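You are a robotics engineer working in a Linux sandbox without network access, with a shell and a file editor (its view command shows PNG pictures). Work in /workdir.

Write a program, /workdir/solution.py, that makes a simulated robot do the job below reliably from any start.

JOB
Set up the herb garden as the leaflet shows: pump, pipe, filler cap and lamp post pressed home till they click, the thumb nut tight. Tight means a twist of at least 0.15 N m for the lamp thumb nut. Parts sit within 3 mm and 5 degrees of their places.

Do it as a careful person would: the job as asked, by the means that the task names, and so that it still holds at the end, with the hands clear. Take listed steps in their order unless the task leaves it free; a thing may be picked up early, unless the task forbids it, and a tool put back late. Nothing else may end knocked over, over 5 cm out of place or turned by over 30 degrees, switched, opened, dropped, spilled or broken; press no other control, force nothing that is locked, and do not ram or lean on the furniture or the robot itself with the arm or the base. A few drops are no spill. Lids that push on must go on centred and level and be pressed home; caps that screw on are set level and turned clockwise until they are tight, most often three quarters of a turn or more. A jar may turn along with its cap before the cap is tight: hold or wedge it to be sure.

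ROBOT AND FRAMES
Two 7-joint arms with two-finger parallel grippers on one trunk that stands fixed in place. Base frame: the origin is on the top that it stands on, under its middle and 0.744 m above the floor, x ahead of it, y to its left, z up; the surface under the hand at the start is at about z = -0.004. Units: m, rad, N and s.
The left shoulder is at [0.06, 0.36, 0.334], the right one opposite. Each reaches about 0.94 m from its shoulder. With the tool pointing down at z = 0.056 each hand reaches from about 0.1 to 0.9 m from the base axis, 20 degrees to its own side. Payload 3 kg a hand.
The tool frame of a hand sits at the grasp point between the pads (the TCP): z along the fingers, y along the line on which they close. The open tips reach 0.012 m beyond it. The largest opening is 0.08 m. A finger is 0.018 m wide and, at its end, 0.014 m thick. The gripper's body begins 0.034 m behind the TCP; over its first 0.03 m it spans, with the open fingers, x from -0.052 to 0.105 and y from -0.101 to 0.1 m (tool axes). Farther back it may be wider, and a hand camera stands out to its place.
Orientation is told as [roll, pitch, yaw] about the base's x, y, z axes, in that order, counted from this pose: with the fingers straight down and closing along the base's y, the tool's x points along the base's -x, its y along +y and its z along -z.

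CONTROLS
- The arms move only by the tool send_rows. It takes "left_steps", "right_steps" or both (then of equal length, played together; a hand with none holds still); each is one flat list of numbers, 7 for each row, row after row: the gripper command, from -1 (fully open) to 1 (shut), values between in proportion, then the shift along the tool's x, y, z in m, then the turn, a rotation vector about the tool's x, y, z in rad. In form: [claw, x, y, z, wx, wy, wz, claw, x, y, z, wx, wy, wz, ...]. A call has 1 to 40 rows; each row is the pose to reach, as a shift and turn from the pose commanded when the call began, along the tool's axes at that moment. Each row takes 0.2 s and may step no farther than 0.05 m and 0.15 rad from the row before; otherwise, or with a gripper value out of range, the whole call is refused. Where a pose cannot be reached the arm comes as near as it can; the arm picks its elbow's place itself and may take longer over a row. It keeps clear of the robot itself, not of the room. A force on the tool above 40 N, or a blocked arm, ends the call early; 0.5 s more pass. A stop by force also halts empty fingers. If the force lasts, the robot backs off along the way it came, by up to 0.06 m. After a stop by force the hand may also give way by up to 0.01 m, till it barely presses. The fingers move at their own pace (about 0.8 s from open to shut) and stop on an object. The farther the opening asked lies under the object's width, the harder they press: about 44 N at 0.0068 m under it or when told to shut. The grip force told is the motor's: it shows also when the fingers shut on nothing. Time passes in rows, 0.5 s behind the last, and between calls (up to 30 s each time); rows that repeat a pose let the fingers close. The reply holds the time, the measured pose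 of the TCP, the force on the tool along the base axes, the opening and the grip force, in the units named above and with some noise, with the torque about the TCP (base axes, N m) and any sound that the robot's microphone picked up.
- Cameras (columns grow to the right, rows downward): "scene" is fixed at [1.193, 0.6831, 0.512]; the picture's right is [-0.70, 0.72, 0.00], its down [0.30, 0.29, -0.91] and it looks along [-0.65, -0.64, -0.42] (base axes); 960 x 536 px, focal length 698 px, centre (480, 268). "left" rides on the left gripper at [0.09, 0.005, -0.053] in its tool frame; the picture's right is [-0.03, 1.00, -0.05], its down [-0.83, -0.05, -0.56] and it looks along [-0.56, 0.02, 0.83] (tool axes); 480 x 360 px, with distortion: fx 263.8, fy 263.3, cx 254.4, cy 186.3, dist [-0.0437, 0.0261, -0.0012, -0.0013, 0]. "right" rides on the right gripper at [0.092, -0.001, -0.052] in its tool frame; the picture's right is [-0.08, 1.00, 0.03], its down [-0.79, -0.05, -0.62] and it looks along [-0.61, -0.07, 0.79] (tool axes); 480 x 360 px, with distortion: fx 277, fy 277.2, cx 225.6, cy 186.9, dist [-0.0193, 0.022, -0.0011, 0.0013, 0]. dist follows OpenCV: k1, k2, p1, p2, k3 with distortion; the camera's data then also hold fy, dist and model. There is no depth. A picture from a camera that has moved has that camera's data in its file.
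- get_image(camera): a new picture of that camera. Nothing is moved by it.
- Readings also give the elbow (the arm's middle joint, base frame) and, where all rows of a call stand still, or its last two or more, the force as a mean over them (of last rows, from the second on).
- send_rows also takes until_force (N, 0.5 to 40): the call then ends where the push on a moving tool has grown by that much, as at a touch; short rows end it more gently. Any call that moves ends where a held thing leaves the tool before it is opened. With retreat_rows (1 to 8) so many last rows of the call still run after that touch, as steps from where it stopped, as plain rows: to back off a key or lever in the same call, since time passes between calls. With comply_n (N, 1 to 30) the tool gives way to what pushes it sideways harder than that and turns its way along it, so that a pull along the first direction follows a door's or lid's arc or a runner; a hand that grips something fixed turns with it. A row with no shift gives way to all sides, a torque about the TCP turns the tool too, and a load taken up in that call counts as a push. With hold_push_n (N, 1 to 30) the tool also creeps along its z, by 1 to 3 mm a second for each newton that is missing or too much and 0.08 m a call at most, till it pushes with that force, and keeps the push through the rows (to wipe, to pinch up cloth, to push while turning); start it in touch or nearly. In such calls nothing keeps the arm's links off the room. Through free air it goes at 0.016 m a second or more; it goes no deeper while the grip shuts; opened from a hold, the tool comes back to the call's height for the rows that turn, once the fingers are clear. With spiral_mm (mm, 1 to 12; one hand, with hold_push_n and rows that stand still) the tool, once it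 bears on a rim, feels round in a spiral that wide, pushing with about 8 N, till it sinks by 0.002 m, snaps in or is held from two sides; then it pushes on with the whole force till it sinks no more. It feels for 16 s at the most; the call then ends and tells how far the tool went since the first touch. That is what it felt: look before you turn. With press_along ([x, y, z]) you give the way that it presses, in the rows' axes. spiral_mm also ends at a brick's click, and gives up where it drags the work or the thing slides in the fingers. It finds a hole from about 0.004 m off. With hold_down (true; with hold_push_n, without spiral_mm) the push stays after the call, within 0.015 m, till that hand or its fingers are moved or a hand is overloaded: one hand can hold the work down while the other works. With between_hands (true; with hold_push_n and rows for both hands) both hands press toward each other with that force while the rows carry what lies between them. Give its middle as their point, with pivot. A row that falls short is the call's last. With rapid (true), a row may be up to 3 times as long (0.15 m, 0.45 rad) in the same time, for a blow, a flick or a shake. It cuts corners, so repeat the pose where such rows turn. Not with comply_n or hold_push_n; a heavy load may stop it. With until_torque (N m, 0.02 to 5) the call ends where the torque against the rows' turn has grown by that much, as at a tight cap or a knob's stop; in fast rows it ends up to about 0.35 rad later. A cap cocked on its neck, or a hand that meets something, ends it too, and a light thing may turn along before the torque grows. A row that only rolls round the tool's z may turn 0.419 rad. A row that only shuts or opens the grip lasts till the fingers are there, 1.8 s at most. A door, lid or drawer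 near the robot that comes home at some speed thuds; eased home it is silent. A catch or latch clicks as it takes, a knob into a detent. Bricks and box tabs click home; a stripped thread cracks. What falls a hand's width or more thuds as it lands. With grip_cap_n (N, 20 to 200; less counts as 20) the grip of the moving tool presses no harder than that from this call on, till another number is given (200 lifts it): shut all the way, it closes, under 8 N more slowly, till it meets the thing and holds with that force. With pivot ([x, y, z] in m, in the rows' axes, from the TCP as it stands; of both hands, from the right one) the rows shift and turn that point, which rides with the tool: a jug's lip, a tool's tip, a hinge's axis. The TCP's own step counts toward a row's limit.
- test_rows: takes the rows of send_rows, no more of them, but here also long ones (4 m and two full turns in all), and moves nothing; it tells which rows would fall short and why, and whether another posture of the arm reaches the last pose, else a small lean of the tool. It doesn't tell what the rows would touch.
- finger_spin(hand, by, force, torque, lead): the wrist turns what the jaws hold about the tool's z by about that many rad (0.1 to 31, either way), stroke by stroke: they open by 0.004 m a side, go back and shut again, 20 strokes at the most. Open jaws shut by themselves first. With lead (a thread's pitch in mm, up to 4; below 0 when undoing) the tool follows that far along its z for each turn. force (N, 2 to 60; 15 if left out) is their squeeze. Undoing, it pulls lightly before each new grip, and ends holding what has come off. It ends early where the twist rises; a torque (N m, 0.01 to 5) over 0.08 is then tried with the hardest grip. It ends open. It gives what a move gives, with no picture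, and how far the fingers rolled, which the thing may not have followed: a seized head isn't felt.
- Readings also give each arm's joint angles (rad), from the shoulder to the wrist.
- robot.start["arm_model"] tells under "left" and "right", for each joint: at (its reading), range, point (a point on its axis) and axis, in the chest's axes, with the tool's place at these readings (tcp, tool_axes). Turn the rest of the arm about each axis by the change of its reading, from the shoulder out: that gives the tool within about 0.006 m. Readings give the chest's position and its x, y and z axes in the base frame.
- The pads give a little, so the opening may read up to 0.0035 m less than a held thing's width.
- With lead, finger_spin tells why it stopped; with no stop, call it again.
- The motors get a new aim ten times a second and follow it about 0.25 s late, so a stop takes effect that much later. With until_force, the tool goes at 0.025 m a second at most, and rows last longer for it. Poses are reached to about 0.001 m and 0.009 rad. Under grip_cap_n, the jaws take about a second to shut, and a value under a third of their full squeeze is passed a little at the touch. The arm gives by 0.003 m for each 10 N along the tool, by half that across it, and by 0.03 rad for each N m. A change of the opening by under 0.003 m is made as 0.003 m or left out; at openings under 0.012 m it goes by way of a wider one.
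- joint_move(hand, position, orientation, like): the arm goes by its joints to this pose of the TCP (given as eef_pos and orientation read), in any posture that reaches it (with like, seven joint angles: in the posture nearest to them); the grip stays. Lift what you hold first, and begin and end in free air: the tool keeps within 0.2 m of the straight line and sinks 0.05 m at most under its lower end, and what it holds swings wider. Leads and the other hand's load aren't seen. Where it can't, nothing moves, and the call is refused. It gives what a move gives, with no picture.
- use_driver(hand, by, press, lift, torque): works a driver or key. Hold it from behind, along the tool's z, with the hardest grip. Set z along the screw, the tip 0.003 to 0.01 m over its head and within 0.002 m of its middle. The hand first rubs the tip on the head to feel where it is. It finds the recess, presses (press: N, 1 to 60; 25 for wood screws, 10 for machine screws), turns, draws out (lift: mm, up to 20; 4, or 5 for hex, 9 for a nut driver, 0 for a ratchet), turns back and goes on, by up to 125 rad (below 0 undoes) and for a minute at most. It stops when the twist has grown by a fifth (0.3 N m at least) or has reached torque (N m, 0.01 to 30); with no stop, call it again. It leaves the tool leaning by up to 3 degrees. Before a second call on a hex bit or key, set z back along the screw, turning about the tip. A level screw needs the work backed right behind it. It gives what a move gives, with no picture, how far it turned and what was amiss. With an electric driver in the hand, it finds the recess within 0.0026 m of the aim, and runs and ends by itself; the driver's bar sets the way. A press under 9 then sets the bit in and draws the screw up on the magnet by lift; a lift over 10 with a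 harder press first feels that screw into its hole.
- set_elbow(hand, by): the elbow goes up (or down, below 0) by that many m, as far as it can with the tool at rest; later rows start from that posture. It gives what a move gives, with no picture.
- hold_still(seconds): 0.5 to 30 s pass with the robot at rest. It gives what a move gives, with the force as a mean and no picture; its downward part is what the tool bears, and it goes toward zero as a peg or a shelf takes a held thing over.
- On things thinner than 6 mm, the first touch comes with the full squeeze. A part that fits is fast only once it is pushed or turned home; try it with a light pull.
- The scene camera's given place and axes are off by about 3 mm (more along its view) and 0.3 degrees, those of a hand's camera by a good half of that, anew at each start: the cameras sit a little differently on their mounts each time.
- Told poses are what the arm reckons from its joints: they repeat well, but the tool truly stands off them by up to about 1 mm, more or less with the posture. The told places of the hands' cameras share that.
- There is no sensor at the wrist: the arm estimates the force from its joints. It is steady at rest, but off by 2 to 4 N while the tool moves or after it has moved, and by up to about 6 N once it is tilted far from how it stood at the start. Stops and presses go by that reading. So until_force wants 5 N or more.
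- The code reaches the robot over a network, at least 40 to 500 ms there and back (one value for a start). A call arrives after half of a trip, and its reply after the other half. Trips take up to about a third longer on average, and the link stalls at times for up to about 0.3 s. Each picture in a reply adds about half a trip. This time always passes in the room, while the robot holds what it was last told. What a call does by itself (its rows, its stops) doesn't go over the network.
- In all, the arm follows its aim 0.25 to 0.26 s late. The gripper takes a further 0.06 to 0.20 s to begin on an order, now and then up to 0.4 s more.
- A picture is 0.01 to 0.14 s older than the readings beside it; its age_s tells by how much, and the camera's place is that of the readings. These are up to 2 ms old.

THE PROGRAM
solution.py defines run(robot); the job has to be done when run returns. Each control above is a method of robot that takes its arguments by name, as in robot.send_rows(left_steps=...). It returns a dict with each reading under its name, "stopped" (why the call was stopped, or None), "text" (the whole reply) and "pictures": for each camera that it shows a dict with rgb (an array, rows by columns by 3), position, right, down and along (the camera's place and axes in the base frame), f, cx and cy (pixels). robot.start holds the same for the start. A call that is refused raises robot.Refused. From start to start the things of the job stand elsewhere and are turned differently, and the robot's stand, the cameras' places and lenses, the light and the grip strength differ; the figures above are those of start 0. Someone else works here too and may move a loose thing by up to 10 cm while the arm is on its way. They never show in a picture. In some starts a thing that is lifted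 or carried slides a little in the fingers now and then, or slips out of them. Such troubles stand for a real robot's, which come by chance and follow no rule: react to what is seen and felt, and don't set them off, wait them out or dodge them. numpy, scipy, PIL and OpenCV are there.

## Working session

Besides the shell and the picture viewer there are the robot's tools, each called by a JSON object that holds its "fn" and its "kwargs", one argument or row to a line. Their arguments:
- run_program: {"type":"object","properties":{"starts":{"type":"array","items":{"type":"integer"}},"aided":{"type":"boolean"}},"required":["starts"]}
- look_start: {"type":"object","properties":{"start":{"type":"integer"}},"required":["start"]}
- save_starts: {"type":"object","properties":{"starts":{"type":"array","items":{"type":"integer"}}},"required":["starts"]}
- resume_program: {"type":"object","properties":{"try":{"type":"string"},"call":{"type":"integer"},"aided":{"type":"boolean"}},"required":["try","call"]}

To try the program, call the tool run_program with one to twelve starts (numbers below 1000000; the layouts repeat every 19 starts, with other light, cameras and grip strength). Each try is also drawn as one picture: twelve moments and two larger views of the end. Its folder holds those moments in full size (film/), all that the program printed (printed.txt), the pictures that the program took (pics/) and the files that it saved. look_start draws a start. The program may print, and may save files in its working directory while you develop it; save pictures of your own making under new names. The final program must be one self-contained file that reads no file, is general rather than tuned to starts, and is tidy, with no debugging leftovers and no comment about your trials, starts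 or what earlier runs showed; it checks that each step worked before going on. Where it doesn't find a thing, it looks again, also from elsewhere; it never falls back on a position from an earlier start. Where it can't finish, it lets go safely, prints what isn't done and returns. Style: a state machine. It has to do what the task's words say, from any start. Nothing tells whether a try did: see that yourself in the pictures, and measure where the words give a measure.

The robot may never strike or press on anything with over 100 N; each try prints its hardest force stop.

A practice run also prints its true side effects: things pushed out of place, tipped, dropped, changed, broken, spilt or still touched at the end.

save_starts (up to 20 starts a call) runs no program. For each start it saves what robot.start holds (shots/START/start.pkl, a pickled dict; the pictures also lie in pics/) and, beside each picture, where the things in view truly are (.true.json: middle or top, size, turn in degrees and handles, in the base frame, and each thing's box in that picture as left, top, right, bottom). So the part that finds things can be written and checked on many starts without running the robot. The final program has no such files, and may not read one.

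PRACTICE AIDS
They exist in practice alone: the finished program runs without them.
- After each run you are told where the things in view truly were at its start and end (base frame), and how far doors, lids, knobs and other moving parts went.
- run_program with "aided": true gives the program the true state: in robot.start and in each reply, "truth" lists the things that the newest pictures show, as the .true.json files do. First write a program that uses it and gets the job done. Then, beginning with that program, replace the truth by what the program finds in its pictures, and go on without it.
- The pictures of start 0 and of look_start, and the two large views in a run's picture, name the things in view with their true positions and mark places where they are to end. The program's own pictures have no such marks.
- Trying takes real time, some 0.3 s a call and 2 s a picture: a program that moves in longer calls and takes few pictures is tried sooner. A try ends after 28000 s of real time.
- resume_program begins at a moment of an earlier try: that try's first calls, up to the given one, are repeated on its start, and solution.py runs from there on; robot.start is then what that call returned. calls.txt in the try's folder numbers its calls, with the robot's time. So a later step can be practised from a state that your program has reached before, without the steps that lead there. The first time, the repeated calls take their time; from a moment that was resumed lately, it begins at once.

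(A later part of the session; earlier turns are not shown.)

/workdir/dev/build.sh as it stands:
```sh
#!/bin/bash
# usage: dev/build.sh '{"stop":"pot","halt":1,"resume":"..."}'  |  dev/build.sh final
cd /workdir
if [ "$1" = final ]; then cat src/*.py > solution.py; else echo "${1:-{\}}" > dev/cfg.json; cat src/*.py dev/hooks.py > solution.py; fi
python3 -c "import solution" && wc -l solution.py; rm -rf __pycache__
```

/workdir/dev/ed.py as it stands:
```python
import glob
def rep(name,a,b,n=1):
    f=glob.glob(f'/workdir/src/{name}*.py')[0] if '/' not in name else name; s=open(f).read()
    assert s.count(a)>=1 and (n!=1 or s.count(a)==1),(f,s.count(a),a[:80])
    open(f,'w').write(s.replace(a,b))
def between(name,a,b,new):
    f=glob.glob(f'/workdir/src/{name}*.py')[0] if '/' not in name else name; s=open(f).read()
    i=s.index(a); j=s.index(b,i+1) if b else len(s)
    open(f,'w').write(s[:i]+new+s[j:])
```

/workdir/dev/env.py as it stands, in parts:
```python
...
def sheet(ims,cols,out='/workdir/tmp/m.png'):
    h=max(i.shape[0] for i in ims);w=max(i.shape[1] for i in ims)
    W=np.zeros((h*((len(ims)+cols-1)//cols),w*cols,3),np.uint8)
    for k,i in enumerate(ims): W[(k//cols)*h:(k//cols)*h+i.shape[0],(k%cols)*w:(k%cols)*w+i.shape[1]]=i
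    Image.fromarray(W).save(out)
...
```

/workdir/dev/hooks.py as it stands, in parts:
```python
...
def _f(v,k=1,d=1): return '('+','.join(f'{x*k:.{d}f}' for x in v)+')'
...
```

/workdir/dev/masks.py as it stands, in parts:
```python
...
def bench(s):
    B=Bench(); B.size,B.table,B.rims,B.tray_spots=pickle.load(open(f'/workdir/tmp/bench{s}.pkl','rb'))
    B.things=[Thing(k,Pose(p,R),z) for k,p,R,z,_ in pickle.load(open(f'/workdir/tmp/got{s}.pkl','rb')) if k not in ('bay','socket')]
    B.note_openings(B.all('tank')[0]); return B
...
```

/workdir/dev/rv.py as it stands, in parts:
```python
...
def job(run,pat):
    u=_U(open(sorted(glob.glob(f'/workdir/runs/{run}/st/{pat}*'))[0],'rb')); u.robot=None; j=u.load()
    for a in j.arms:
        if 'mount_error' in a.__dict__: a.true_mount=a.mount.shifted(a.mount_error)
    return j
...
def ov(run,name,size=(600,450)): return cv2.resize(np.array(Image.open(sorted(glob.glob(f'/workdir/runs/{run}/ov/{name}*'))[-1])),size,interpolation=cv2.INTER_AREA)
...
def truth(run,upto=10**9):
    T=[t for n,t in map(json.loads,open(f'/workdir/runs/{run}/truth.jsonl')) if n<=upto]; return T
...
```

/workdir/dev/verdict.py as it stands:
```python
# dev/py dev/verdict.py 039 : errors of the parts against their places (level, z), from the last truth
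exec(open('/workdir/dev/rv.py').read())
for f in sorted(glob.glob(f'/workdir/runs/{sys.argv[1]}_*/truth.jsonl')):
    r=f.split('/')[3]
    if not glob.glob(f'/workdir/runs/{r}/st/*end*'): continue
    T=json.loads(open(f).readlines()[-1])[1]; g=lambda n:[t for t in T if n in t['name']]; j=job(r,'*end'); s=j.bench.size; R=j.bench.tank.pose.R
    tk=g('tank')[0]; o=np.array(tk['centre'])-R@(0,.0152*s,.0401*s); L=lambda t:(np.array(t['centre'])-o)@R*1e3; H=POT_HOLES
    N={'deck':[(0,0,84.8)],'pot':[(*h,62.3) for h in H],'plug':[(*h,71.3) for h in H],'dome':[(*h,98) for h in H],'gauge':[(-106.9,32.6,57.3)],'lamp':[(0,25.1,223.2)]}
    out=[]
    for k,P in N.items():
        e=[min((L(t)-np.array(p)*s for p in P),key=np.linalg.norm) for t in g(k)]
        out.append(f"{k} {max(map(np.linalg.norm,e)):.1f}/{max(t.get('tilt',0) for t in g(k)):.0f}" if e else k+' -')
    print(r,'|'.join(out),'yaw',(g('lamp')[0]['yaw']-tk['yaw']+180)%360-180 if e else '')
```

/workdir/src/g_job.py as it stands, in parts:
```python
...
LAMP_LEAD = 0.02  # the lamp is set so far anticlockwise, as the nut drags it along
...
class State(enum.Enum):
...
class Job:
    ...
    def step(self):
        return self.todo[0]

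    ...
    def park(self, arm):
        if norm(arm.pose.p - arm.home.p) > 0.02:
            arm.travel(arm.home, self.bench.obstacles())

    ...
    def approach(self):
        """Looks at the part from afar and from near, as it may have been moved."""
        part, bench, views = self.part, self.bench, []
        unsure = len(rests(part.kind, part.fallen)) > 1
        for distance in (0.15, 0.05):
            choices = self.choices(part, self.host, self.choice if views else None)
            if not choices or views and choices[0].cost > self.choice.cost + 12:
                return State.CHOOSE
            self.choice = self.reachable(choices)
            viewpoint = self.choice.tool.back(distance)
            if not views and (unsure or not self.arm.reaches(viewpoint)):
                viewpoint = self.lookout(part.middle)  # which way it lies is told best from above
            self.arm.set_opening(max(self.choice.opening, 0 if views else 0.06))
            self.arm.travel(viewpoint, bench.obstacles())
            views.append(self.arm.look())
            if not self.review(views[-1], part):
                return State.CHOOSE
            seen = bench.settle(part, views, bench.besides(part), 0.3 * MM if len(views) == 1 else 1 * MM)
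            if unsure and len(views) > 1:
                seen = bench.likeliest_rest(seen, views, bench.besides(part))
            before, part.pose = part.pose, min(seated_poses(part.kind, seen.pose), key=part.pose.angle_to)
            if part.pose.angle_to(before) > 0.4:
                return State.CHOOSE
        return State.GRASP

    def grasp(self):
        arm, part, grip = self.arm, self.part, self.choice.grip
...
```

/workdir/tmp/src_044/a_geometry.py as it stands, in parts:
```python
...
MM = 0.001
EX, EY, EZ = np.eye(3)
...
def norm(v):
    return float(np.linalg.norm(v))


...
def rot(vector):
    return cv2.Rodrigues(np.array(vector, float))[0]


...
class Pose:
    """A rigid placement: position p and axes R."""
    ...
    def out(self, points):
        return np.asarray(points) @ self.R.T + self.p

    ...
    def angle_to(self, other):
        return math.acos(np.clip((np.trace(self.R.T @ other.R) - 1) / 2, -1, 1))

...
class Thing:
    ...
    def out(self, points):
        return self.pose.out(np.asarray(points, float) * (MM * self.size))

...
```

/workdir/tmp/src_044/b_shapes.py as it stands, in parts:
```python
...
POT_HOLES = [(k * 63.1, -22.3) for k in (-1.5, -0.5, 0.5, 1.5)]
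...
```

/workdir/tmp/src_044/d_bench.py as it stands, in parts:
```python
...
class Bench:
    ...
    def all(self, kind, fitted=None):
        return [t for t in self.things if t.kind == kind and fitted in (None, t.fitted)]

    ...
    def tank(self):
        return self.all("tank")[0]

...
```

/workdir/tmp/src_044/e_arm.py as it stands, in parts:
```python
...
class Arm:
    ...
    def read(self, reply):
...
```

```bash
cd /workdir && for s in 0 5; do sed -n '/GIVE_UP/,$p' runs/045_start$s/log.txt | cut -c1-150; done; dev/build.sh '{"halt":8}'
```

```text
GIVE_UP pump call 46 t107 wall141
RECOVER pump call 46 t107 wall141
  47 t108 Rjoint_move n0  p(440.2,-580.1,309.4) F(1,-0,-1) w80.0 g0.1
  48 t110 R n2  p(440.2,-580.0,309.4) F(1,-0,-1) w80.0 g0
  49 t110 Ljoint_move n0  p(454.8,101.4,85.9) F(-1,0,-3) w8.6 g44
  50 t112 L n4  p(454.4,101.7,155.6) F(-2,-1,-3) w8.6 g44
SET_ASIDE pump call 50 t112 wall148
  51 t116 L n12  p(431.6,360.5,74.7) F(-0,-0,-2) w8.6 g44
  52 t119 L n17 {'until_force': 6} p(431.9,359.6,55.5) F(-0,0,-1) w8.6 g44 >> stopped in row 15 (left hand): the force on the tool changed by as much 
  53 t121 L n2  p(431.9,359.5,55.4) F(-0,0,-1) w14.7 g0
  54 t122 L n4  p(431.0,360.4,105.3) F(1,0,-3) w14.7 g0
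FINISH pump call 54 t122 wall162
  55 t126 L n10  p(442.4,578.6,310.5) F(-1,-1,-1) w14.7 g0.1
GIVE_UP pump call 46 t106 wall138
RECOVER pump call 46 t106 wall138
  47 t107 Rjoint_move n0  p(440.3,-580.4,309.7) F(-0,2,2) w80.1 g0
  48 t108 R n2  p(440.4,-580.4,309.7) F(-1,2,2) w80.1 g0.2
  49 t109 Ljoint_move n0  p(432.3,-62.3,80.0) F(-0,2,-2) w8.1 g42
  50 t110 L n4  p(432.1,-62.0,149.7) F(-1,0,-4) w8.1 g42
SET_ASIDE pump call 50 t110 wall144
  51 t115 L n14  p(468.3,311.4,68.6) F(-0,-0,-2) w8.1 g42
  52 t118 L n17 {'until_force': 6} p(468.6,311.5,50.2) F(-2,-0,-0) w8.1 g42 >> stopped in row 16 (left hand): the force on the tool changed by as much
  53 t120 L n2  p(468.6,311.5,50.2) F(-2,-0,-0) w15.1 g0
  54 t121 L n4  p(467.9,312.0,100.3) F(-1,-1,-2) w15.1 g0
FINISH pump call 54 t121 wall159
  55 t125 L n11  p(439.6,579.1,310.0) F(-1,-1,-2) w15.1 g0.1
2283 solution.py
```

{"fn": "run_program", "kwargs": {
  "starts": [113,114,115,116,117,118,119,120],
  "aided": true
}}

```text
start 113: the program ran to its end; ended at 1012 s after 533 calls; force stops 0; side effects: none; picture: runs/046_start113/film.png
truly, at the start (base frame, m): herb garden tank middle [0.55, -0.021, 0.037], turned -86.0 degrees; planting deck middle [0.669, -0.418, 0.015], turned 14.0 degrees; net pot middle [0.722, -0.098, 0.026], turned -45.0 degrees; seed plug middle [0.739, -0.233, 0.031]; sprouting dome middle [0.746, -0.297, 0.02], turned 28.0 degrees; net pot middle [0.679, -0.019, 0.026], turned -8.0 degrees; seed plug middle [0.683, -0.228, 0.031]; sprouting dome middle [0.65, 0.377, 0.02], turned 168.0 degrees; net pot middle [0.574, -0.338, 0.026], turned 128.0 degrees; seed plug middle [0.575, -0.265, 0.031]; sprouting dome middle [0.515, -0.348, 0.02], turned 131.0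 degrees; net pot middle [0.648, 0.114, 0.026], turned 160.0 degrees; seed plug middle [0.43, -0.16, 0.027]; sprouting dome middle [0.69, 0.057, 0.02], turned 66.0 degrees; water gauge middle [0.675, 0.284, 0.038], turned -7.0 degrees; grow lamp middle [0.473, 0.359, 0.012], turned -52.0 degrees
truly, at the end (base frame, m): herb garden tank middle [0.55, -0.021, 0.037], turned -86.0 degrees; planting deck middle [0.536, -0.023, 0.081], turned -86.0 degrees; net pot middle [0.515, -0.056, 0.06], turned -72.0 degrees; seed plug middle [0.516, -0.056, 0.068]; sprouting dome middle [0.516, -0.056, 0.095], turned 62.0 degrees; net pot middle [0.512, 0.007, 0.06], turned 101.0 degrees; seed plug middle [0.512, 0.007, 0.068]; sprouting dome middle [0.509, 0.069, 0.095], turned 141.0 degrees; net pot middle [0.519, -0.118, 0.06], turned -139.0 degrees; seed plug middle [0.519, -0.118, 0.068]; sprouting dome middle [0.519, -0.119, 0.095], turned 161.0 degrees; net pot middle [0.509, 0.069, 0.06], turned -121.0 degrees; seed plug middle [0.508, 0.069, 0.068]; sprouting dome middle [0.511, 0.006, 0.095], turned 145.0 degrees; water gauge middle [0.562, 0.085, 0.054], turned 12.0 degrees; grow lamp middle [0.56, -0.021, 0.22], turned -87.0 degrees
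The nut is tight
The lamp stands 0.5 degrees off the tank's line
The herb garden is set up

start 114: the program ran to its end; ended at 898 s after 504 calls; force stops 0; side effects: none; picture: runs/046_start114/film.png
truly, at the start (base frame, m): herb garden tank middle [0.446, 0.04, 0.038], turned -81.0 degrees; planting deck middle [0.511, -0.348, 0.015], turned 2.0 degrees; net pot middle [0.627, -0.209, 0.026], turned -99.0 degrees; seed plug middle [0.609, -0.155, 0.031]; sprouting dome middle [0.636, -0.078, 0.02], turned 59.0 degrees; net pot middle [0.461, -0.245, 0.026], turned -8.0 degrees; seed plug middle [0.522, -0.171, 0.031]; sprouting dome middle [0.383, -0.233, 0.019], turned 83.0 degrees; net pot middle [0.56, -0.22, 0.026], turned 150.0 degrees; seed plug middle [0.48, -0.154, 0.031]; sprouting dome middle [0.642, -0.015, 0.02], turned 128.0 degrees; net pot middle [0.68, 0.13, 0.026], turned -18.0 degrees; seed plug middle [0.239, -0.25, 0.027]; sprouting dome middle [0.659, 0.055, 0.02], turned -171.0 degrees; water gauge middle [0.684, 0.265, 0.039], turned -168.0 degrees; grow lamp middle [0.5, 0.406, 0.011], turned 177.0 degrees
truly, at the end (base frame, m): herb garden tank middle [0.446, 0.04, 0.038], turned -81.0 degrees; planting deck middle [0.431, 0.037, 0.085], turned -81.0 degrees; net pot middle [0.402, 0.066, 0.062], turned 0.0 degrees; seed plug middle [0.402, 0.066, 0.071]; sprouting dome middle [0.414, 0.001, 0.099], turned 69.0 degrees; net pot middle [0.422, -0.065, 0.062], turned -31.0 degrees; seed plug middle [0.414, 0.001, 0.071]; sprouting dome middle [0.422, -0.065, 0.099], turned 108.0 degrees; net pot middle [0.414, 0.001, 0.062], turned 113.0 degrees; seed plug middle [0.394, 0.132, 0.071]; sprouting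 dome middle [0.402, 0.066, 0.099], turned 137.0 degrees; net pot middle [0.394, 0.132, 0.062], turned -84.0 degrees; seed plug middle [0.422, -0.066, 0.071]; sprouting dome middle [0.393, 0.132, 0.099], turned -177.0 degrees; water gauge middle [0.448, 0.152, 0.056], turned -129.0 degrees; grow lamp middle [0.456, 0.042, 0.23], turned -83.0 degrees
The nut is tight
The lamp stands 1.7 degrees off the tank's line
The herb garden is set up

start 115: the program ran to its end; ended at 1049 s after 545 calls; force stops 0; side effects: none; picture: runs/046_start115/film.png
truly, at the start (base frame, m): herb garden tank middle [0.443, -0.021, 0.039], turned 84.0 degrees; planting deck middle [0.485, -0.399, 0.016], turned -10.0 degrees; net pot middle [0.555, -0.297, 0.027], turned 43.0 degrees; seed plug middle [0.455, -0.23, 0.033]; sprouting dome middle [0.614, -0.317, 0.021], turned -177.0 degrees; net pot middle [0.629, -0.086, 0.027], turned 68.0 degrees; seed plug middle [0.612, -0.252, 0.033]; sprouting dome middle [0.594, -0.145, 0.021], turned -58.0 degrees; net pot middle [0.641, -0.024, 0.027], turned 29.0 degrees; seed plug middle [0.503, -0.243, 0.033]; sprouting dome middle [0.465, -0.294, 0.021], turned 172.0 degrees; net pot middle [0.637, 0.048, 0.027], turned -5.0 degrees; seed plug middle [0.301, -0.187, 0.029]; sprouting dome middle [0.301, -0.258, 0.017], turned -86.0 degrees; water gauge middle [0.716, 0.138, 0.04], turned 2.0 degrees; grow lamp middle [0.56, 0.331, 0.013], turned 167.0 degrees
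truly, at the end (base frame, m): herb garden tank middle [0.443, -0.021, 0.039], turned 84.0 degrees; planting deck middle [0.459, -0.022, 0.086], turned 84.0 degrees; net pot middle [0.473, -0.123, 0.063], turned 23.0 degrees; seed plug middle [0.487, 0.008, 0.072]; sprouting dome middle [0.473, -0.123, 0.1], turned -152.0 degrees; net pot middle [0.48, -0.058, 0.063], turned 136.0 degrees; seed plug middle [0.473, -0.123, 0.072]; sprouting dome middle [0.494, 0.073, 0.1], turned -124.0 degrees; net pot middle [0.487, 0.008, 0.063], turned -22.0 degrees; seed plug middle [0.48, -0.057, 0.072]; sprouting dome middle [0.48, -0.058, 0.1], turned -152.0 degrees; net pot middle [0.494, 0.074, 0.063], turned 35.0 degrees; seed plug middle [0.494, 0.073, 0.072]; sprouting dome middle [0.487, 0.008, 0.1], turned -93.0 degrees; water gauge middle [0.414, -0.131, 0.058], turned -110.0 degrees; grow lamp middle [0.432, -0.021, 0.231], turned 82.0 degrees
The nut is tight
The lamp stands 1.6 degrees off the tank's line
The herb garden is set up

start 116: the program ran to its end; ended at 930 s after 513 calls; force stops 0; side effects: none; picture: runs/046_start116/film.png
truly, at the start (base frame, m): herb garden tank middle [0.491, -0.118, 0.032], turned 88.0 degrees; planting deck middle [0.551, -0.501, 0.012], turned -12.0 degrees; net pot middle [0.675, -0.184, 0.022], turned -20.0 degrees; seed plug middle [0.701, -0.342, 0.026]; sprouting dome middle [0.689, -0.396, 0.016], turned -142.0 degrees; net pot middle [0.543, -0.384, 0.022], turned 25.0 degrees; seed plug middle [0.609, -0.321, 0.026]; sprouting dome middle [0.687, -0.117, 0.016], turned -177.0 degrees; net pot middle [0.632, -0.237, 0.022], turned -52.0 degrees; seed plug middle [0.524, -0.334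, 0.026]; sprouting dome middle [0.606, -0.379, 0.016], turned -95.0 degrees; net pot middle [0.732, -0.05, 0.022], turned 90.0 degrees; seed plug middle [0.419, -0.358, 0.026]; sprouting dome middle [0.35, -0.415, 0.012], turned 88.0 degrees; water gauge middle [0.713, 0.135, 0.033], turned -54.0 degrees; grow lamp middle [0.555, 0.231, 0.008], turned 172.0 degrees
truly, at the end (base frame, m): herb garden tank middle [0.489, -0.118, 0.032], turned 87.0 degrees; planting deck middle [0.505, -0.119, 0.074], turned 87.0 degrees; net pot middle [0.527, -0.091, 0.053], turned -53.0 degrees; seed plug middle [0.525, -0.15, 0.062]; sprouting dome middle [0.526, -0.15, 0.087], turned -86.0 degrees; net pot middle [0.521, -0.209, 0.053], turned 6.0 degrees; seed plug middle [0.532, -0.03, 0.062]; sprouting dome middle [0.532, -0.03, 0.087], turned -150.0 degrees; net pot middle [0.525, -0.15, 0.053], turned -98.0 degrees; seed plug middle [0.527, -0.091, 0.063]; sprouting dome middle [0.527, -0.092, 0.087], turned -68.0 degrees; net pot middle [0.532, -0.03, 0.053], turned 146.0 degrees; seed plug middle [0.521, -0.209, 0.062]; sprouting dome middle [0.521, -0.209, 0.087], turned 40.0 degrees; water gauge middle [0.468, -0.218, 0.048], turned -132.0 degrees; grow lamp middle [0.48, -0.118, 0.205], turned 86.0 degrees
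The nut is tight
The lamp stands 1.0 degrees off the tank's line
The herb garden is set up

start 117: the program ran to its end; ended at 927 s after 518 calls; force stops 0; side effects: none; picture: runs/046_start117/film.png
truly, at the start (base frame, m): herb garden tank middle [0.383, -0.024, 0.034], turned 100.0 degrees; planting deck middle [0.462, -0.432, 0.013], turned 6.0 degrees; net pot middle [0.614, -0.163, 0.023], turned -139.0 degrees; seed plug middle [0.667, 0.175, 0.028]; sprouting dome middle [0.626, -0.024, 0.017], turned 169.0 degrees; net pot middle [0.527, -0.328, 0.023], turned 53.0 degrees; seed plug middle [0.516, -0.279, 0.028]; sprouting dome middle [0.345, -0.328, 0.017], turned 125.0 degrees; net pot middle [0.61, -0.33, 0.023], turned -32.0 degrees; seed plug middle [0.445, -0.274, 0.028]; sprouting dome middle [0.427, -0.321, 0.017], turned -80.0 degrees; net pot middle [0.607, 0.035, 0.023], turned 104.0 degrees; seed plug middle [0.31, -0.195, 0.024]; sprouting dome middle [0.627, -0.088, 0.017], turned -109.0 degrees; water gauge middle [0.546, -0.254, 0.035], turned -18.0 degrees; grow lamp middle [0.501, 0.322, 0.009], turned 178.0 degrees
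truly, at the end (base frame, m): herb garden tank middle [0.382, -0.024, 0.034], turned 100.0 degrees; planting deck middle [0.397, -0.022, 0.078], turned 100.0 degrees; net pot middle [0.414, 0.012, 0.056], turned -159.0 degrees; seed plug middle [0.404, 0.072, 0.065]; sprouting dome middle [0.404, 0.072, 0.091], turned 168.0 degrees; net pot middle [0.424, -0.049, 0.056], turned 19.0 degrees; seed plug middle [0.436, -0.11, 0.065]; sprouting dome middle [0.436, -0.11, 0.091], turned 172.0 degrees; net pot middle [0.436, -0.109, 0.056], turned -36.0 degrees; seed plug middle [0.425, -0.049, 0.065]; sprouting dome middle [0.425, -0.048, 0.091], turned -10.0 degrees; net pot middle [0.404, 0.072, 0.056], turned 145.0 degrees; seed plug middle [0.414, 0.012, 0.065]; sprouting dome middle [0.414, 0.012, 0.091], turned -99.0 degrees; water gauge middle [0.384, -0.131, 0.051], turned -53.0 degrees; grow lamp middle [0.373, -0.026, 0.213], turned 98.0 degrees
The nut is tight
The lamp stands 1.2 degrees off the tank's line
The herb garden is set up

start 118: the program ran to its end; ended at 1166 s after 612 calls; force stops 0; side effects: none; picture: runs/046_start118/film.png
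truly, at the start (base frame, m): herb garden tank middle [0.393, -0.02, 0.032], turned 74.0 degrees; planting deck middle [0.419, -0.422, 0.012], turned 157.0 degrees; net pot middle [0.517, -0.193, 0.021], turned -105.0 degrees; seed plug middle [0.57, -0.289, 0.026]; sprouting dome middle [0.565, -0.121, 0.016], turned -128.0 degrees; net pot middle [0.535, -0.36, 0.022], turned -177.0 degrees; seed plug middle [0.444, -0.288, 0.026]; sprouting dome middle [0.474, -0.331, 0.016], turned -78.0 degrees; net pot middle [0.559, -0.059, 0.021], turned -26.0 degrees; seed plug middle [0.425, -0.255, 0.026]; sprouting dome middle [0.39, -0.311, 0.016], turned -124.0 degrees; net pot middle [0.32, -0.276, 0.022], turned 128.0 degrees; sprouting dome middle [0.589, 0.002, 0.016], turned 57.0 degrees; water gauge middle [0.666, 0.116, 0.032], turned -171.0 degrees; grow lamp middle [0.549, 0.296, 0.008], turned 171.0 degrees; water pump middle [0.619, 0.23, 0.022], turned -66.0 degrees
truly, at the end (base frame, m): herb garden tank middle [0.392, -0.02, 0.032], turned 74.0 degrees; planting deck middle [0.406, -0.023, 0.073], turned 74.0 degrees; net pot middle [0.434, 0.0, 0.052], turned -16.0 degrees; seed plug middle [0.402, -0.113, 0.061]; sprouting dome middle [0.434, 0.0, 0.085], turned -144.0 degrees; net pot middle [0.402, -0.113, 0.052], turned -118.0 degrees; seed plug middle [0.418, -0.057, 0.061]; sprouting dome middle [0.402, -0.113, 0.085], turned -49.0 degrees; net pot middle [0.45, 0.056, 0.052], turned 4.0 degrees; seed plug middle [0.434, 0.0, 0.061]; sprouting dome middle [0.418, -0.057, 0.085], turned -95.0 degrees; net pot middle [0.418, -0.057, 0.052], turned -155.0 degrees; seed plug middle [0.45, 0.057, 0.061]; sprouting dome middle [0.45, 0.056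, 0.085], turned 130.0 degrees; water gauge middle [0.349, -0.109, 0.048], turned -142.0 degrees; grow lamp middle [0.384, -0.017, 0.201], turned 73.0 degrees
Trouble in GRASP: the fingers met something above the pipe
Trouble in GRASP: the fingers met something above the pipe
The nut is tight
The lamp stands 0.4 degrees off the tank's line
The herb garden is set up

start 119: the program ran to its end; ended at 1344 s after 602 calls; force stops 0; side effects: none; picture: runs/046_start119/film.png
truly, at the start (base frame, m): herb garden tank middle [0.414, -0.008, 0.033], turned 125.0 degrees; planting deck middle [0.55, -0.378, 0.011], turned 8.0 degrees; net pot middle [0.415, -0.293, 0.022], turned -42.0 degrees; seed plug middle [0.567, -0.207, 0.027]; sprouting dome middle [0.645, -0.269, 0.016], turned -6.0 degrees; net pot middle [0.612, -0.034, 0.022], turned -2.0 degrees; seed plug middle [0.603, 0.251, 0.027]; sprouting dome middle [0.557, -0.272, 0.016], turned -80.0 degrees; net pot middle [0.484, -0.28, 0.022], turned 122.0 degrees; seed plug middle [0.476, -0.195, 0.027]; sprouting dome middle [0.609, 0.038, 0.016], turned 3.0 degrees; net pot middle [0.61, 0.123, 0.022], turned 70.0 degrees; seed plug middle [0.244, -0.273, 0.023]; sprouting dome middle [0.619, -0.094, 0.016], turned 95.0 degrees; water gauge middle [0.612, -0.177, 0.034], turned 160.0 degrees; grow lamp middle [0.379, 0.346, 0.008], turned -166.0 degrees
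truly, at the end (base frame, m): herb garden tank middle [0.414, -0.008, 0.033], turned 125.0 degrees; planting deck middle [0.427, 0.0, 0.077], turned 125.0 degrees; net pot middle [0.5, -0.064, 0.055], turned -23.0 degrees; seed plug middle [0.464, -0.013, 0.064]; sprouting dome middle [0.465, -0.013, 0.091], turned 74.0 degrees; net pot middle [0.428, 0.039, 0.055], turned -43.0 degrees; seed plug middle [0.391, 0.089, 0.064]; sprouting dome middle [0.5, -0.065, 0.091], turned -59.0 degrees; net pot middle [0.464, -0.013, 0.055], turned 113.0 degrees; seed plug middle [0.428, 0.038, 0.064]; sprouting dome middle [0.392, 0.089, 0.091], turned 20.0 degrees; net pot middle [0.391, 0.089, 0.055], turned 45.0 degrees; seed plug middle [0.5, -0.064, 0.064]; sprouting dome middle [0.428, 0.04, 0.091], turned 80.0 degrees; water gauge middle [0.462, -0.105, 0.05], turned 150.0 degrees; grow lamp middle [0.407, -0.015, 0.214], turned 123.0 degrees
Trouble in APPROACH: the post is gone
The nut is tight
The lamp stands 2.2 degrees off the tank's line
The herb garden is set up

start 120: the program ran to its end; ended at 1013 s after 537 calls; force stops 0; side effects: none; picture: runs/046_start120/film.png
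truly, at the start (base frame, m): herb garden tank middle [0.386, -0.034, 0.028], turned 85.0 degrees; planting deck middle [0.417, -0.412, 0.008], turned -14.0 degrees; net pot middle [0.599, 0.038, 0.018], turned 150.0 degrees; seed plug middle [0.591, 0.195, 0.022]; sprouting dome middle [0.554, -0.185, 0.012], turned 83.0 degrees; net pot middle [0.389, -0.305, 0.018], turned -79.0 degrees; seed plug middle [0.449, -0.267, 0.023]; sprouting dome middle [0.577, -0.1, 0.012], turned -162.0 degrees; net pot middle [0.311, -0.284, 0.018], turned 135.0 degrees; seed plug middle [0.388, -0.238, 0.023]; sprouting dome middle [0.589, -0.021, 0.012], turned 61.0 degrees; net pot middle [0.484, -0.305, 0.018], turned -59.0 degrees; seed plug middle [0.228, -0.254, 0.018]; sprouting dome middle [0.54, -0.344, 0.012], turned 164.0 degrees; water gauge middle [0.586, -0.271, 0.029], turned -22.0 degrees; grow lamp middle [0.509, 0.289, 0.004], turned 177.0 degrees
truly, at the end (base frame, m): herb garden tank middle [0.384, -0.034, 0.028], turned 85.0 degrees; planting deck middle [0.398, -0.035, 0.069], turned 85.0 degrees; net pot middle [0.429, 0.051, 0.049], turned 85.0 degrees; seed plug middle [0.429, 0.051, 0.057]; sprouting dome middle [0.418, -0.067, 0.082], turned 32.0 degrees; net pot middle [0.418, -0.067, 0.049], turned 4.0 degrees; seed plug middle [0.412, -0.126, 0.058]; sprouting dome middle [0.423, -0.008, 0.082], turned -167.0 degrees; net pot middle [0.423, -0.007, 0.049], turned -35.0 degrees; seed plug middle [0.423, -0.007, 0.057]; sprouting dome middle [0.429, 0.051, 0.082], turned 55.0 degrees; net pot middle [0.412, -0.126, 0.049], turned -17.0 degrees; seed plug middle [0.418, -0.067, 0.057]; sprouting dome middle [0.411, -0.127, 0.082], turned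 -156.0 degrees; water gauge middle [0.359, -0.132, 0.044], turned -71.0 degrees; grow lamp middle [0.375, -0.034, 0.199], turned 84.0 degrees
The nut is tight
The lamp stands 1.2 degrees off the tank's line
The herb garden is set up
```

```bash
cd /workdir; dev/py dev/verdict.py 046; sed -n '/^CHOOSE pipe/,/^CARRY pipe/p' runs/046_start118/log.txt | grep -vE '^  [0-9]+ look|^  [0-9]+ t[0-9]+ [LR] n[0-9]+  p' | cut -c1-190 | head -70
```

```text
046_start113 deck 1.6/0|pot 2.8/0|plug 1.9/0|dome 2.7/0|gauge 1.9/0|lamp 1.2/0 yaw -1.0
046_start114 deck 0.9/0|pot 2.2/0|plug 2.1/0|dome 1.8/0|gauge 2.0/0|lamp 0.5/0 yaw -2.0
046_start115 deck 0.8/0|pot 2.3/0|plug 2.2/0|dome 2.2/0|gauge 2.0/0|lamp 1.3/0 yaw -2.0
046_start116 deck 1.7/0|pot 2.4/0|plug 2.4/0|dome 3.4/0|gauge 1.5/0|lamp 0.7/0 yaw -1.0
046_start117 deck 0.6/0|pot 2.6/0|plug 2.7/0|dome 2.7/0|gauge 1.9/0|lamp 0.7/0 yaw -2.0
046_start118 deck 1.1/0|pot 1.8/0|plug 2.4/0|dome 1.8/0|gauge 1.7/0|lamp 1.2/0 yaw -1.0
046_start119 deck 0.9/0|pot 2.0/0|plug 2.0/0|dome 2.9/0|gauge 1.5/0|lamp 1.7/0 yaw -2.0
046_start120 deck 0.8/0|pot 2.0/0|plug 2.0/0|dome 2.0/0|gauge 0.4/0|lamp 0.9/0 yaw -1.0
CHOOSE pipe call 53 t129 wall218
APPROACH pipe call 53 t129 wall219
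    fit settle pipe s0.59 d(2.3,-3.5,-0.0) a(-0.4,0.1,-2.1) -> p(771.4,300.0,12.4) tilt95.9
    fit settle pipe s0.46 d(0.0,0.1,-1.5) a(-0.4,0.1,-0.1) -> p(771.5,300.1,10.8) tilt95.5
GRASP pipe call 60 t138 wall229
    choice left cost3.1 hand_over w17.8 open32 gc1.8 tool(770.4,295.2,10.8) polar(-0.09,0.71,0.01,0.02,-0.00,-0.93)
  62 t142 L n9 {'until_force': 6} p(770.9,295.1,17.3) F(-1,-0,3) w32.0 g0 >> stopped in row 9 (left hand): the force on the tool changed by as much as was asked; the commanded pose now lies 
!! TROUBLE the fingers met something above the pipe
RECOVER pipe call 62 t142 wall233
  63 t143 Ljoint_move n0  p(770.8,295.2,17.3) F(-1,-0,3) w32.0 g0.1
  66 t147 Rjoint_move n0  p(440.2,-580.0,309.6) F(0,0,-0) w80.0 g0.1
SURVEY pipe call 67 t148 wall240
    size 0.927 table -5.4 missing {} (-0.9,-1.3,0.5)(0.05,0.02,0.01) (-1.1,0.2,3.7)(-0.18,0.13,0.07)
CHOOSE pipe call 88 t175 wall268
APPROACH pipe call 88 t175 wall268
    fit settle pipe s0.68 d(0.1,0.1,-0.0) a(0.1,-0.0,0.3) -> p(771.8,300.8,5.1) tilt96.9
    fit settle pipe s0.71 d(-0.0,-0.0,-1.3) a(0.3,-0.1,0.1) -> p(771.7,300.8,4.0) tilt97.2
GRASP pipe call 96 t188 wall282
    choice left cost19.7 set_aside w43.4 open57 gc3.0 tool(766.8,279.8,6.5) polar(-0.11,0.71,0.01,0.13,-0.02,0.67)
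  98 t193 L n9 {'until_force': 6} p(766.2,279.2,12.1) F(0,-0,3) w56.9 g0.1 >> stopped in row 9 (left hand): the force on the tool changed by as much as was asked; the commanded pose now lies
!! TROUBLE the fingers met something above the pipe
RECOVER pipe call 98 t193 wall286
  99 t194 Ljoint_move n0  p(766.3,279.0,12.2) F(0,-1,3) w57.0 g0.1
  102 t198 Rjoint_move n0  p(440.4,-580.4,310.4) F(0,-1,-0) w80.0 g0
SURVEY pipe call 103 t199 wall293
    size 0.927 table -5.4 missing {} (-0.9,-1.3,0.5)(0.05,0.02,0.01) (-1.1,0.2,3.7)(-0.18,0.13,0.07)
CHOOSE pipe call 124 t229 wall326
APPROACH pipe call 124 t229 wall327
    fit settle pipe s0.71 d(-0.1,-0.3,-0.0) a(-0.3,0.1,-0.0) -> p(771.6,300.5,3.9) tilt97.0
    fit settle pipe s0.75 d(-0.0,0.1,1.0) a(0.1,-0.0,0.0) -> p(771.6,300.6,4.9) tilt97.1
GRASP pipe call 132 t242 wall340
    choice left cost20.3 set_aside w43.4 open57 gc3.0 tool(766.6,279.6,7.5) polar(-0.11,0.71,0.01,0.12,-0.01,-2.48)
  134 t247 L n9 {'until_force': 6} p(766.8,278.9,11.9) F(-1,-1,4) w57.0 g0.4 >> stopped in row 9 (left hand): the force on the tool changed by as much as was asked; the commanded pose now li
  136 t250 L n2 {'grip_cap_n': 200} p(766.7,279.2,13.1) F(0,-1,3) w42.7 g34
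SET_ASIDE pipe call 137 t252 wall351
  139 t261 L n17 {'until_force': 6} p(600.8,204.7,16.4) F(-1,-0,1) w42.7 g34 >> stopped in row 16 (left hand): the force on the tool changed by as much as was asked; the commanded pose now l
CHOOSE pipe call 141 t264 wall373
APPROACH pipe call 141 t264 wall375
    fit settle pipe s0.64 d(-0.5,-0.3,0.0) a(0.1,-0.3,-0.4) -> p(579.0,197.9,8.2) tilt96.8
    fit settle pipe s0.75 d(0.0,-0.0,0.1) a(-0.0,0.1,0.2) -> p(579.0,197.8,8.3) tilt96.9
GRASP pipe call 148 t273 wall386
    choice left cost0.3 hand_over w17.8 open32 gc0.0 tool(584.3,199.4,10.9) polar(-0.30,0.55,0.01,-0.00,0.00,1.37)
  150 t278 L n9 {'until_force': 6} p(584.5,198.7,10.5) F(1,0,3) w31.7 g0
  151 t279 L n2 {'grip_cap_n': 200} p(584.5,198.8,10.6) F(1,0,2) w16.8 g34
HAND_OVER pipe call 152 t281 wall395
  153 t283 Lset_elbow n0 {'by': 0.03416838599772265} p(584.7,199.1,60.8) F(-0,-1,3) w16.8 g34
    fit hand_over pipe s0.67 d(0.1,0.1,0.1) a(-0.0,0.6,-0.1) -> p(513.5,203.6,314.0) tilt49.0
    fit hand_over pipe s0.68 d(0.8,0.1,-0.5) a(-0.0,-0.1,-0.1) -> p(513.3,204.5,313.7) tilt48.8
  161 t299 R n8 {'until_force': 6} p(521.4,176.5,339.6) F(2,-1,2) w27.0 g0.1
  162 t301 R n2 {'grip_cap_n': 200} p(520.9,176.2,339.8) F(-1,-3,2) w9.9 g33
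CARRY pipe call 165 t307 wall444
```

```bash
cd /workdir && sed -n '/^CHOOSE post/,/^GRASP post/p' runs/046_start119/log.txt | grep -vE '^  [0-9]+ t[0-9]+ [LR] n[0-9]+  p' | cut -c1-150 | awk '/^SURVEY/{s=1} /^CHOOSE/{s=0} !(s&&/look/)' | head -30; grep -c 'heard: .*snap' runs/046_*/log.txt; grep -h 'pop\|thud' runs/046_*/log.txt | cut -c1-130
```

```text
CHOOSE post call 446 t879 wall1496
APPROACH post call 446 t879 wall1498
  451 look left
    fit settle post s0.87 d(-1.0,-0.3,0.1) a(-0.1,-0.0,0.1) -> p(535.4,268.5,6.3) tilt90.2
  454 look left
!! TROUBLE the post is gone
RECOVER post call 454 t898 wall1519
  455 t901 Ljoint_move n0  p(477.7,229.9,60.4) F(2,0,5) w35.8 g0.1
  458 t906 Rjoint_move n0  p(440.9,-578.7,311.9) F(1,-1,-1) w80.1 g0.1
SURVEY post call 459 t908 wall1526
    size 0.989 table -6.5 missing {'post': 1} (1.8,0.8,-1.0)(-0.29,0.13,0.08) (1.7,-0.3,1.0)(-0.21,0.17,0.11)
SEEK post call 480 t940 wall1556
    fit best post s0.10 d(-0.1,0.9,-1.2) -> p(363.5,-43.8,38.7) tilt0.6
    missing {} fallen post(385,230,6)tilt90 s0.78
CHOOSE post call 497 t975 wall1652
APPROACH post call 497 t975 wall1654
  501 look left
    fit settle post s0.90 d(-0.7,-0.0,-0.0) a(0.2,0.7,-0.0) -> p(459.6,293.2,5.2) tilt89.6
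  504 look left
    fit settle post s0.90 d(-0.1,-0.0,0.2) a(-0.0,-0.6,0.0) -> p(459.5,293.2,6.1) tilt90.0
GRASP post call 504 t1016 wall1689
runs/046_start113/log.txt:4
runs/046_start114/log.txt:4
runs/046_start115/log.txt:4
runs/046_start116/log.txt:4
runs/046_start117/log.txt:4
runs/046_start118/log.txt:4
runs/046_start119/log.txt:4
runs/046_start120/log.txt:4
```

```bash
cd /workdir && cat > tmp/v3.py <<'E'
exec(open('/workdir/dev/rv.py').read())
rows={'pot':[],'plug':[],'dome':[]}
for f in sorted(glob.glob('/workdir/runs/04[16]_*/truth.jsonl')):
    r=f.split('/')[3]; TT=[json.loads(l) for l in open(f)]; E=TT[-1][1]
    for k in rows:
        for p in sorted(glob.glob(f'/workdir/runs/{r}/st/*_check_{k}.pkl')):
            n=int(os.path.basename(p)[:4]); j=job(r,os.path.basename(p)[:-4]); T=[t for m,t in TT if m>n][0]
            seat=j.seat(j.host).p; near=lambda T,k:min((np.array(t['centre']) for t in T if k in t['name']),key=lambda c:norm((c-seat)[:2]),default=None)
            c,d,ce,de=near(T,k),near(T,'deck'),near(E,k),near(E,'deck')
            if c is None or d is None or norm((c-seat)[:2])>.01: continue
            R=j.bench.tank.pose.R; s=j.bench.size
            hole=lambda d:min((d+R@(h[0]*s*MM,h[1]*s*MM,0) for h in POT_HOLES),key=lambda c:norm((c-seat)[:2]))
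            A=j.arm.pose.R; host=hole(d) if k=='pot' else near(T,'pot')
            if host is None or norm((host-seat)[:2])>.01: continue
            rows[k].append([j.arm.sign,*((c-host)*(1,1,0)@A)[:2]*1e3,*((c-j.arm.pose.p)*(1,1,0)@A)[:2]*1e3,*((ce-de-c+d)*(1,1,0)@A)[:2]*1e3,A[2,2]])
for k,v in rows.items():
    v=np.array(v); v=v[v[:,-1]<-.99]
    for sg in (1,-1):
        w=v[v[:,0]==sg][:,1:-1]; print(k,sg,len(w),'mean',w.mean(0),'sd',w.std(0))
sheet([ov('046_start118','0060_pipe',(480,360)),ov('046_start118','0096_pipe',(480,360)),ov('046_start118','0132_pipe',(480,360))],3)
E
dev/py tmp/v3.py
```

```text
pot 1 19 mean [ 0.08  0.19  0.02 -0.04  0.21  0.43] sd [0.66 0.52 0.9  0.39 1.02 0.95]
pot -1 38 mean [-0.14 -0.16 -0.25 -0.    0.08 -0.06] sd [0.79 0.43 0.75 0.53 0.73 0.55]
plug 1 8 mean [-0.02  0.12 -0.07 -0.22 -0.17  0.74] sd [0.06 0.33 0.43 0.27 0.88 1.42]
plug -1 47 mean [ 0.23 -0.11 -0.03  0.12 -0.23 -0.26] sd [0.46 0.29 0.67 0.6  0.59 0.64]
dome 1 16 mean [-0.18 -0.17 -0.15 -0.34  0.16  0.45] sd [0.65 0.45 0.66 0.32 0.67 1.03]
dome -1 47 mean [ 0.17 -0.2   0.08 -0.07 -0.05 -0.01] sd [0.45 0.47 0.71 0.54 0.58 0.67]
```

View /workdir/tmp/m.png

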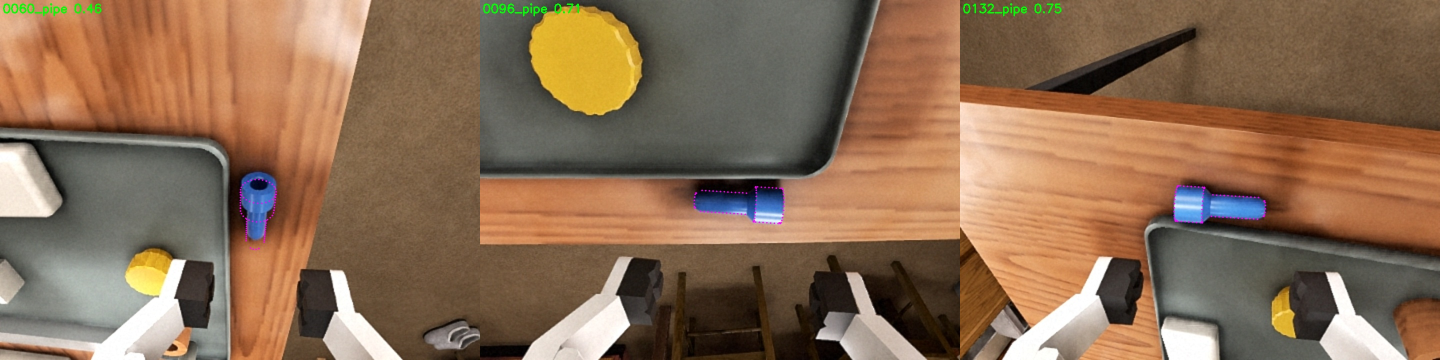

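```bash
cd /workdir && cat > tmp/v4.py <<'E'
exec(open('/workdir/dev/rv.py').read())
for r in ['046_start116','046_start113','046_start120','046_start117','041_start109','043_start111']:
    st=sorted(os.path.basename(p)[:-4] for p in glob.glob(f'/workdir/runs/{r}/st/*')); last=None; out=[]; R=job(r,'*end').bench.tank.pose.R; s=job(r,'*end').bench.size
    for n,T in map(json.loads,open(f'/workdir/runs/{r}/truth.jsonl')):
        g=lambda k:[t for t in T if k in t['name']]
        if not g('tank') or not g('deck') or g('deck')[0]['centre'][2]<.05 or g('deck')[0]['centre'][2]>.09: continue
        t,d=np.array(g('tank')[0]['centre']),np.array(g('deck')[0]['centre']); key=(*t[:2],*d[:2],g('tank')[0]['yaw'])
        if key!=last: out.append('%s T%s y%d D%s'%([x for x in st if int(x[:4])<n][-1][5:],_f(t[:2],1e3,0),key[-1],_f(((d-t)@R)[:2]+(0,.0152*s),1e3)))
        last=key
    print(r,'; '.join(out))
E
dev/py tmp/v4.py
```

```text
046_start116 check_deck T(490,-118) y87 D(-0.1,-0.7); check_pot T(490,-118) y87 D(-0.0,-1.7); check_nut T(489,-118) y87 D(-0.0,-1.7)
046_start113 check_deck T(550,-21) y-86 D(1.1,1.0)
046_start120 check_deck T(386,-34) y85 D(0.3,0.2); check_cap T(386,-34) y85 D(-0.7,0.1); check_nut T(384,-34) y85 D(0.3,0.2)
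046_start117 check_deck T(383,-24) y100 D(-0.5,-0.3); check_cap T(383,-24) y100 D(-0.3,0.7); check_nut T(382,-24) y100 D(-0.5,-0.3)
041_start109 check_deck T(504,-56) y83 D(0.9,-0.2); carry_plug T(504,-56) y83 D(0.8,0.8); check_plug T(504,-56) y83 D(0.9,-0.2); check_cap T(504,-56) y83 D(-0.1,-0.3); check_nut T(503,-56) y83 D(0.0,-1.3)
043_start111 check_deck T(410,-20) y74 D(-0.6,-1.2)
```

```bash
cd /workdir && cat > tmp/p.py <<'E'
exec(open('/workdir/dev/ed.py').read())
if 'play in its hole' not in open('/workdir/src/g_job.py').read():
  between('g','''    def seat(self, host):''','''    def park(self, arm):''','''    def seat(self, host):
        """Where the step's part is to come on a host."""
        axis = EZ if host.kind == "lamp" else host.pose.R[:, 2]  # the loose lamp droops on its post
        place = host.pose.p + axis * self.step.foot * host.size * MM
        if host.kind == "pot":  # half of the pot's play in its hole is made up for
            offsets = [(hole.pose.p - place) * (1, 1, 0) for hole in self.bench.all("pot hole")]
            place += min(offsets, key=norm) / 2
        lead = rot(EZ * LAMP_LEAD * (self.step.kind == "lamp"))
        return Pose(place, self.bench.tank.pose.R @ lead)

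''')
E
python3 tmp/p.py && dev/build.sh '{"halt":8}' && cat > tmp/v5.py <<'E'
exec(open('/workdir/dev/rv.py').read())
v=[]
for p in sorted(glob.glob('/workdir/runs/046_*/st/*_insert_plug.pkl')+glob.glob('/workdir/runs/046_*/st/*_insert_dome.pkl')):
    r=p.split('/')[3]; j=job(r,os.path.basename(p)[:-4]); n=int(os.path.basename(p)[:4]); T=truth(r,n)[-1]
    b=(j.seat(j.host).p-j.host.pose.p)[:2]*1e3; near=lambda k:min((np.array(t['centre']) for t in T if k in t['name']),key=lambda c:norm((c-j.host.pose.p)[:2]),default=None)
    c,d=near('pot'),near('deck')
    if c is None or d is None or norm((c-j.host.pose.p)[:2])>.01: continue
    s=j.bench.size; h=min((d+j.bench.tank.pose.R@(h[0]*s*MM,h[1]*s*MM,0) for h in POT_HOLES),key=lambda h:norm((h-c)[:2]))
    v.append([*b,*(h-c)[:2]*1e3])
v=np.array(v); print(len(v),'bias mean/max',np.hypot(*v[:,:2].T).mean(),np.hypot(*v[:,:2].T).max(),'corr',np.corrcoef(v[:,:2].ravel(),v[:,2:].ravel())[0,1],'rms before/after',v[:,2:].std(),(v[:,2:]-v[:,:2]).std())
E
dev/py tmp/v5.py
```

```text
2288 solution.py
64 bias mean/max 0.4641119257676011 0.8529496178602244 corr 0.5401190923801552 rms before/after 0.7128797479909981 0.6006043674655037
```

```bash
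cd /workdir && cat > tmp/p.py <<'E'
exec(open('/workdir/dev/ed.py').read())
rep('g','''        """Looks at the part from afar and from near, as it may have been moved."""''','''        """Looks at the part from afar and from near, as it may have been moved, and suits the grip to it."""''')
rep('g','for distance in (0.15, 0.05):','for distance in (0.15, 0.05, 0.05):')
rep('g','''            if part.pose.angle_to(before) > 0.4:
                return State.CHOOSE
''','''            if part.pose.angle_to(before) > 0.4:
                return State.CHOOSE
            if len(views) > 1 and norm(part.pose.p - before.p) < 3 * MM:
                break
''')
E
python3 tmp/p.py && dev/build.sh '{"halt":8}' && awk 'length>110' src/*.py
```

```text
2290 solution.py
```

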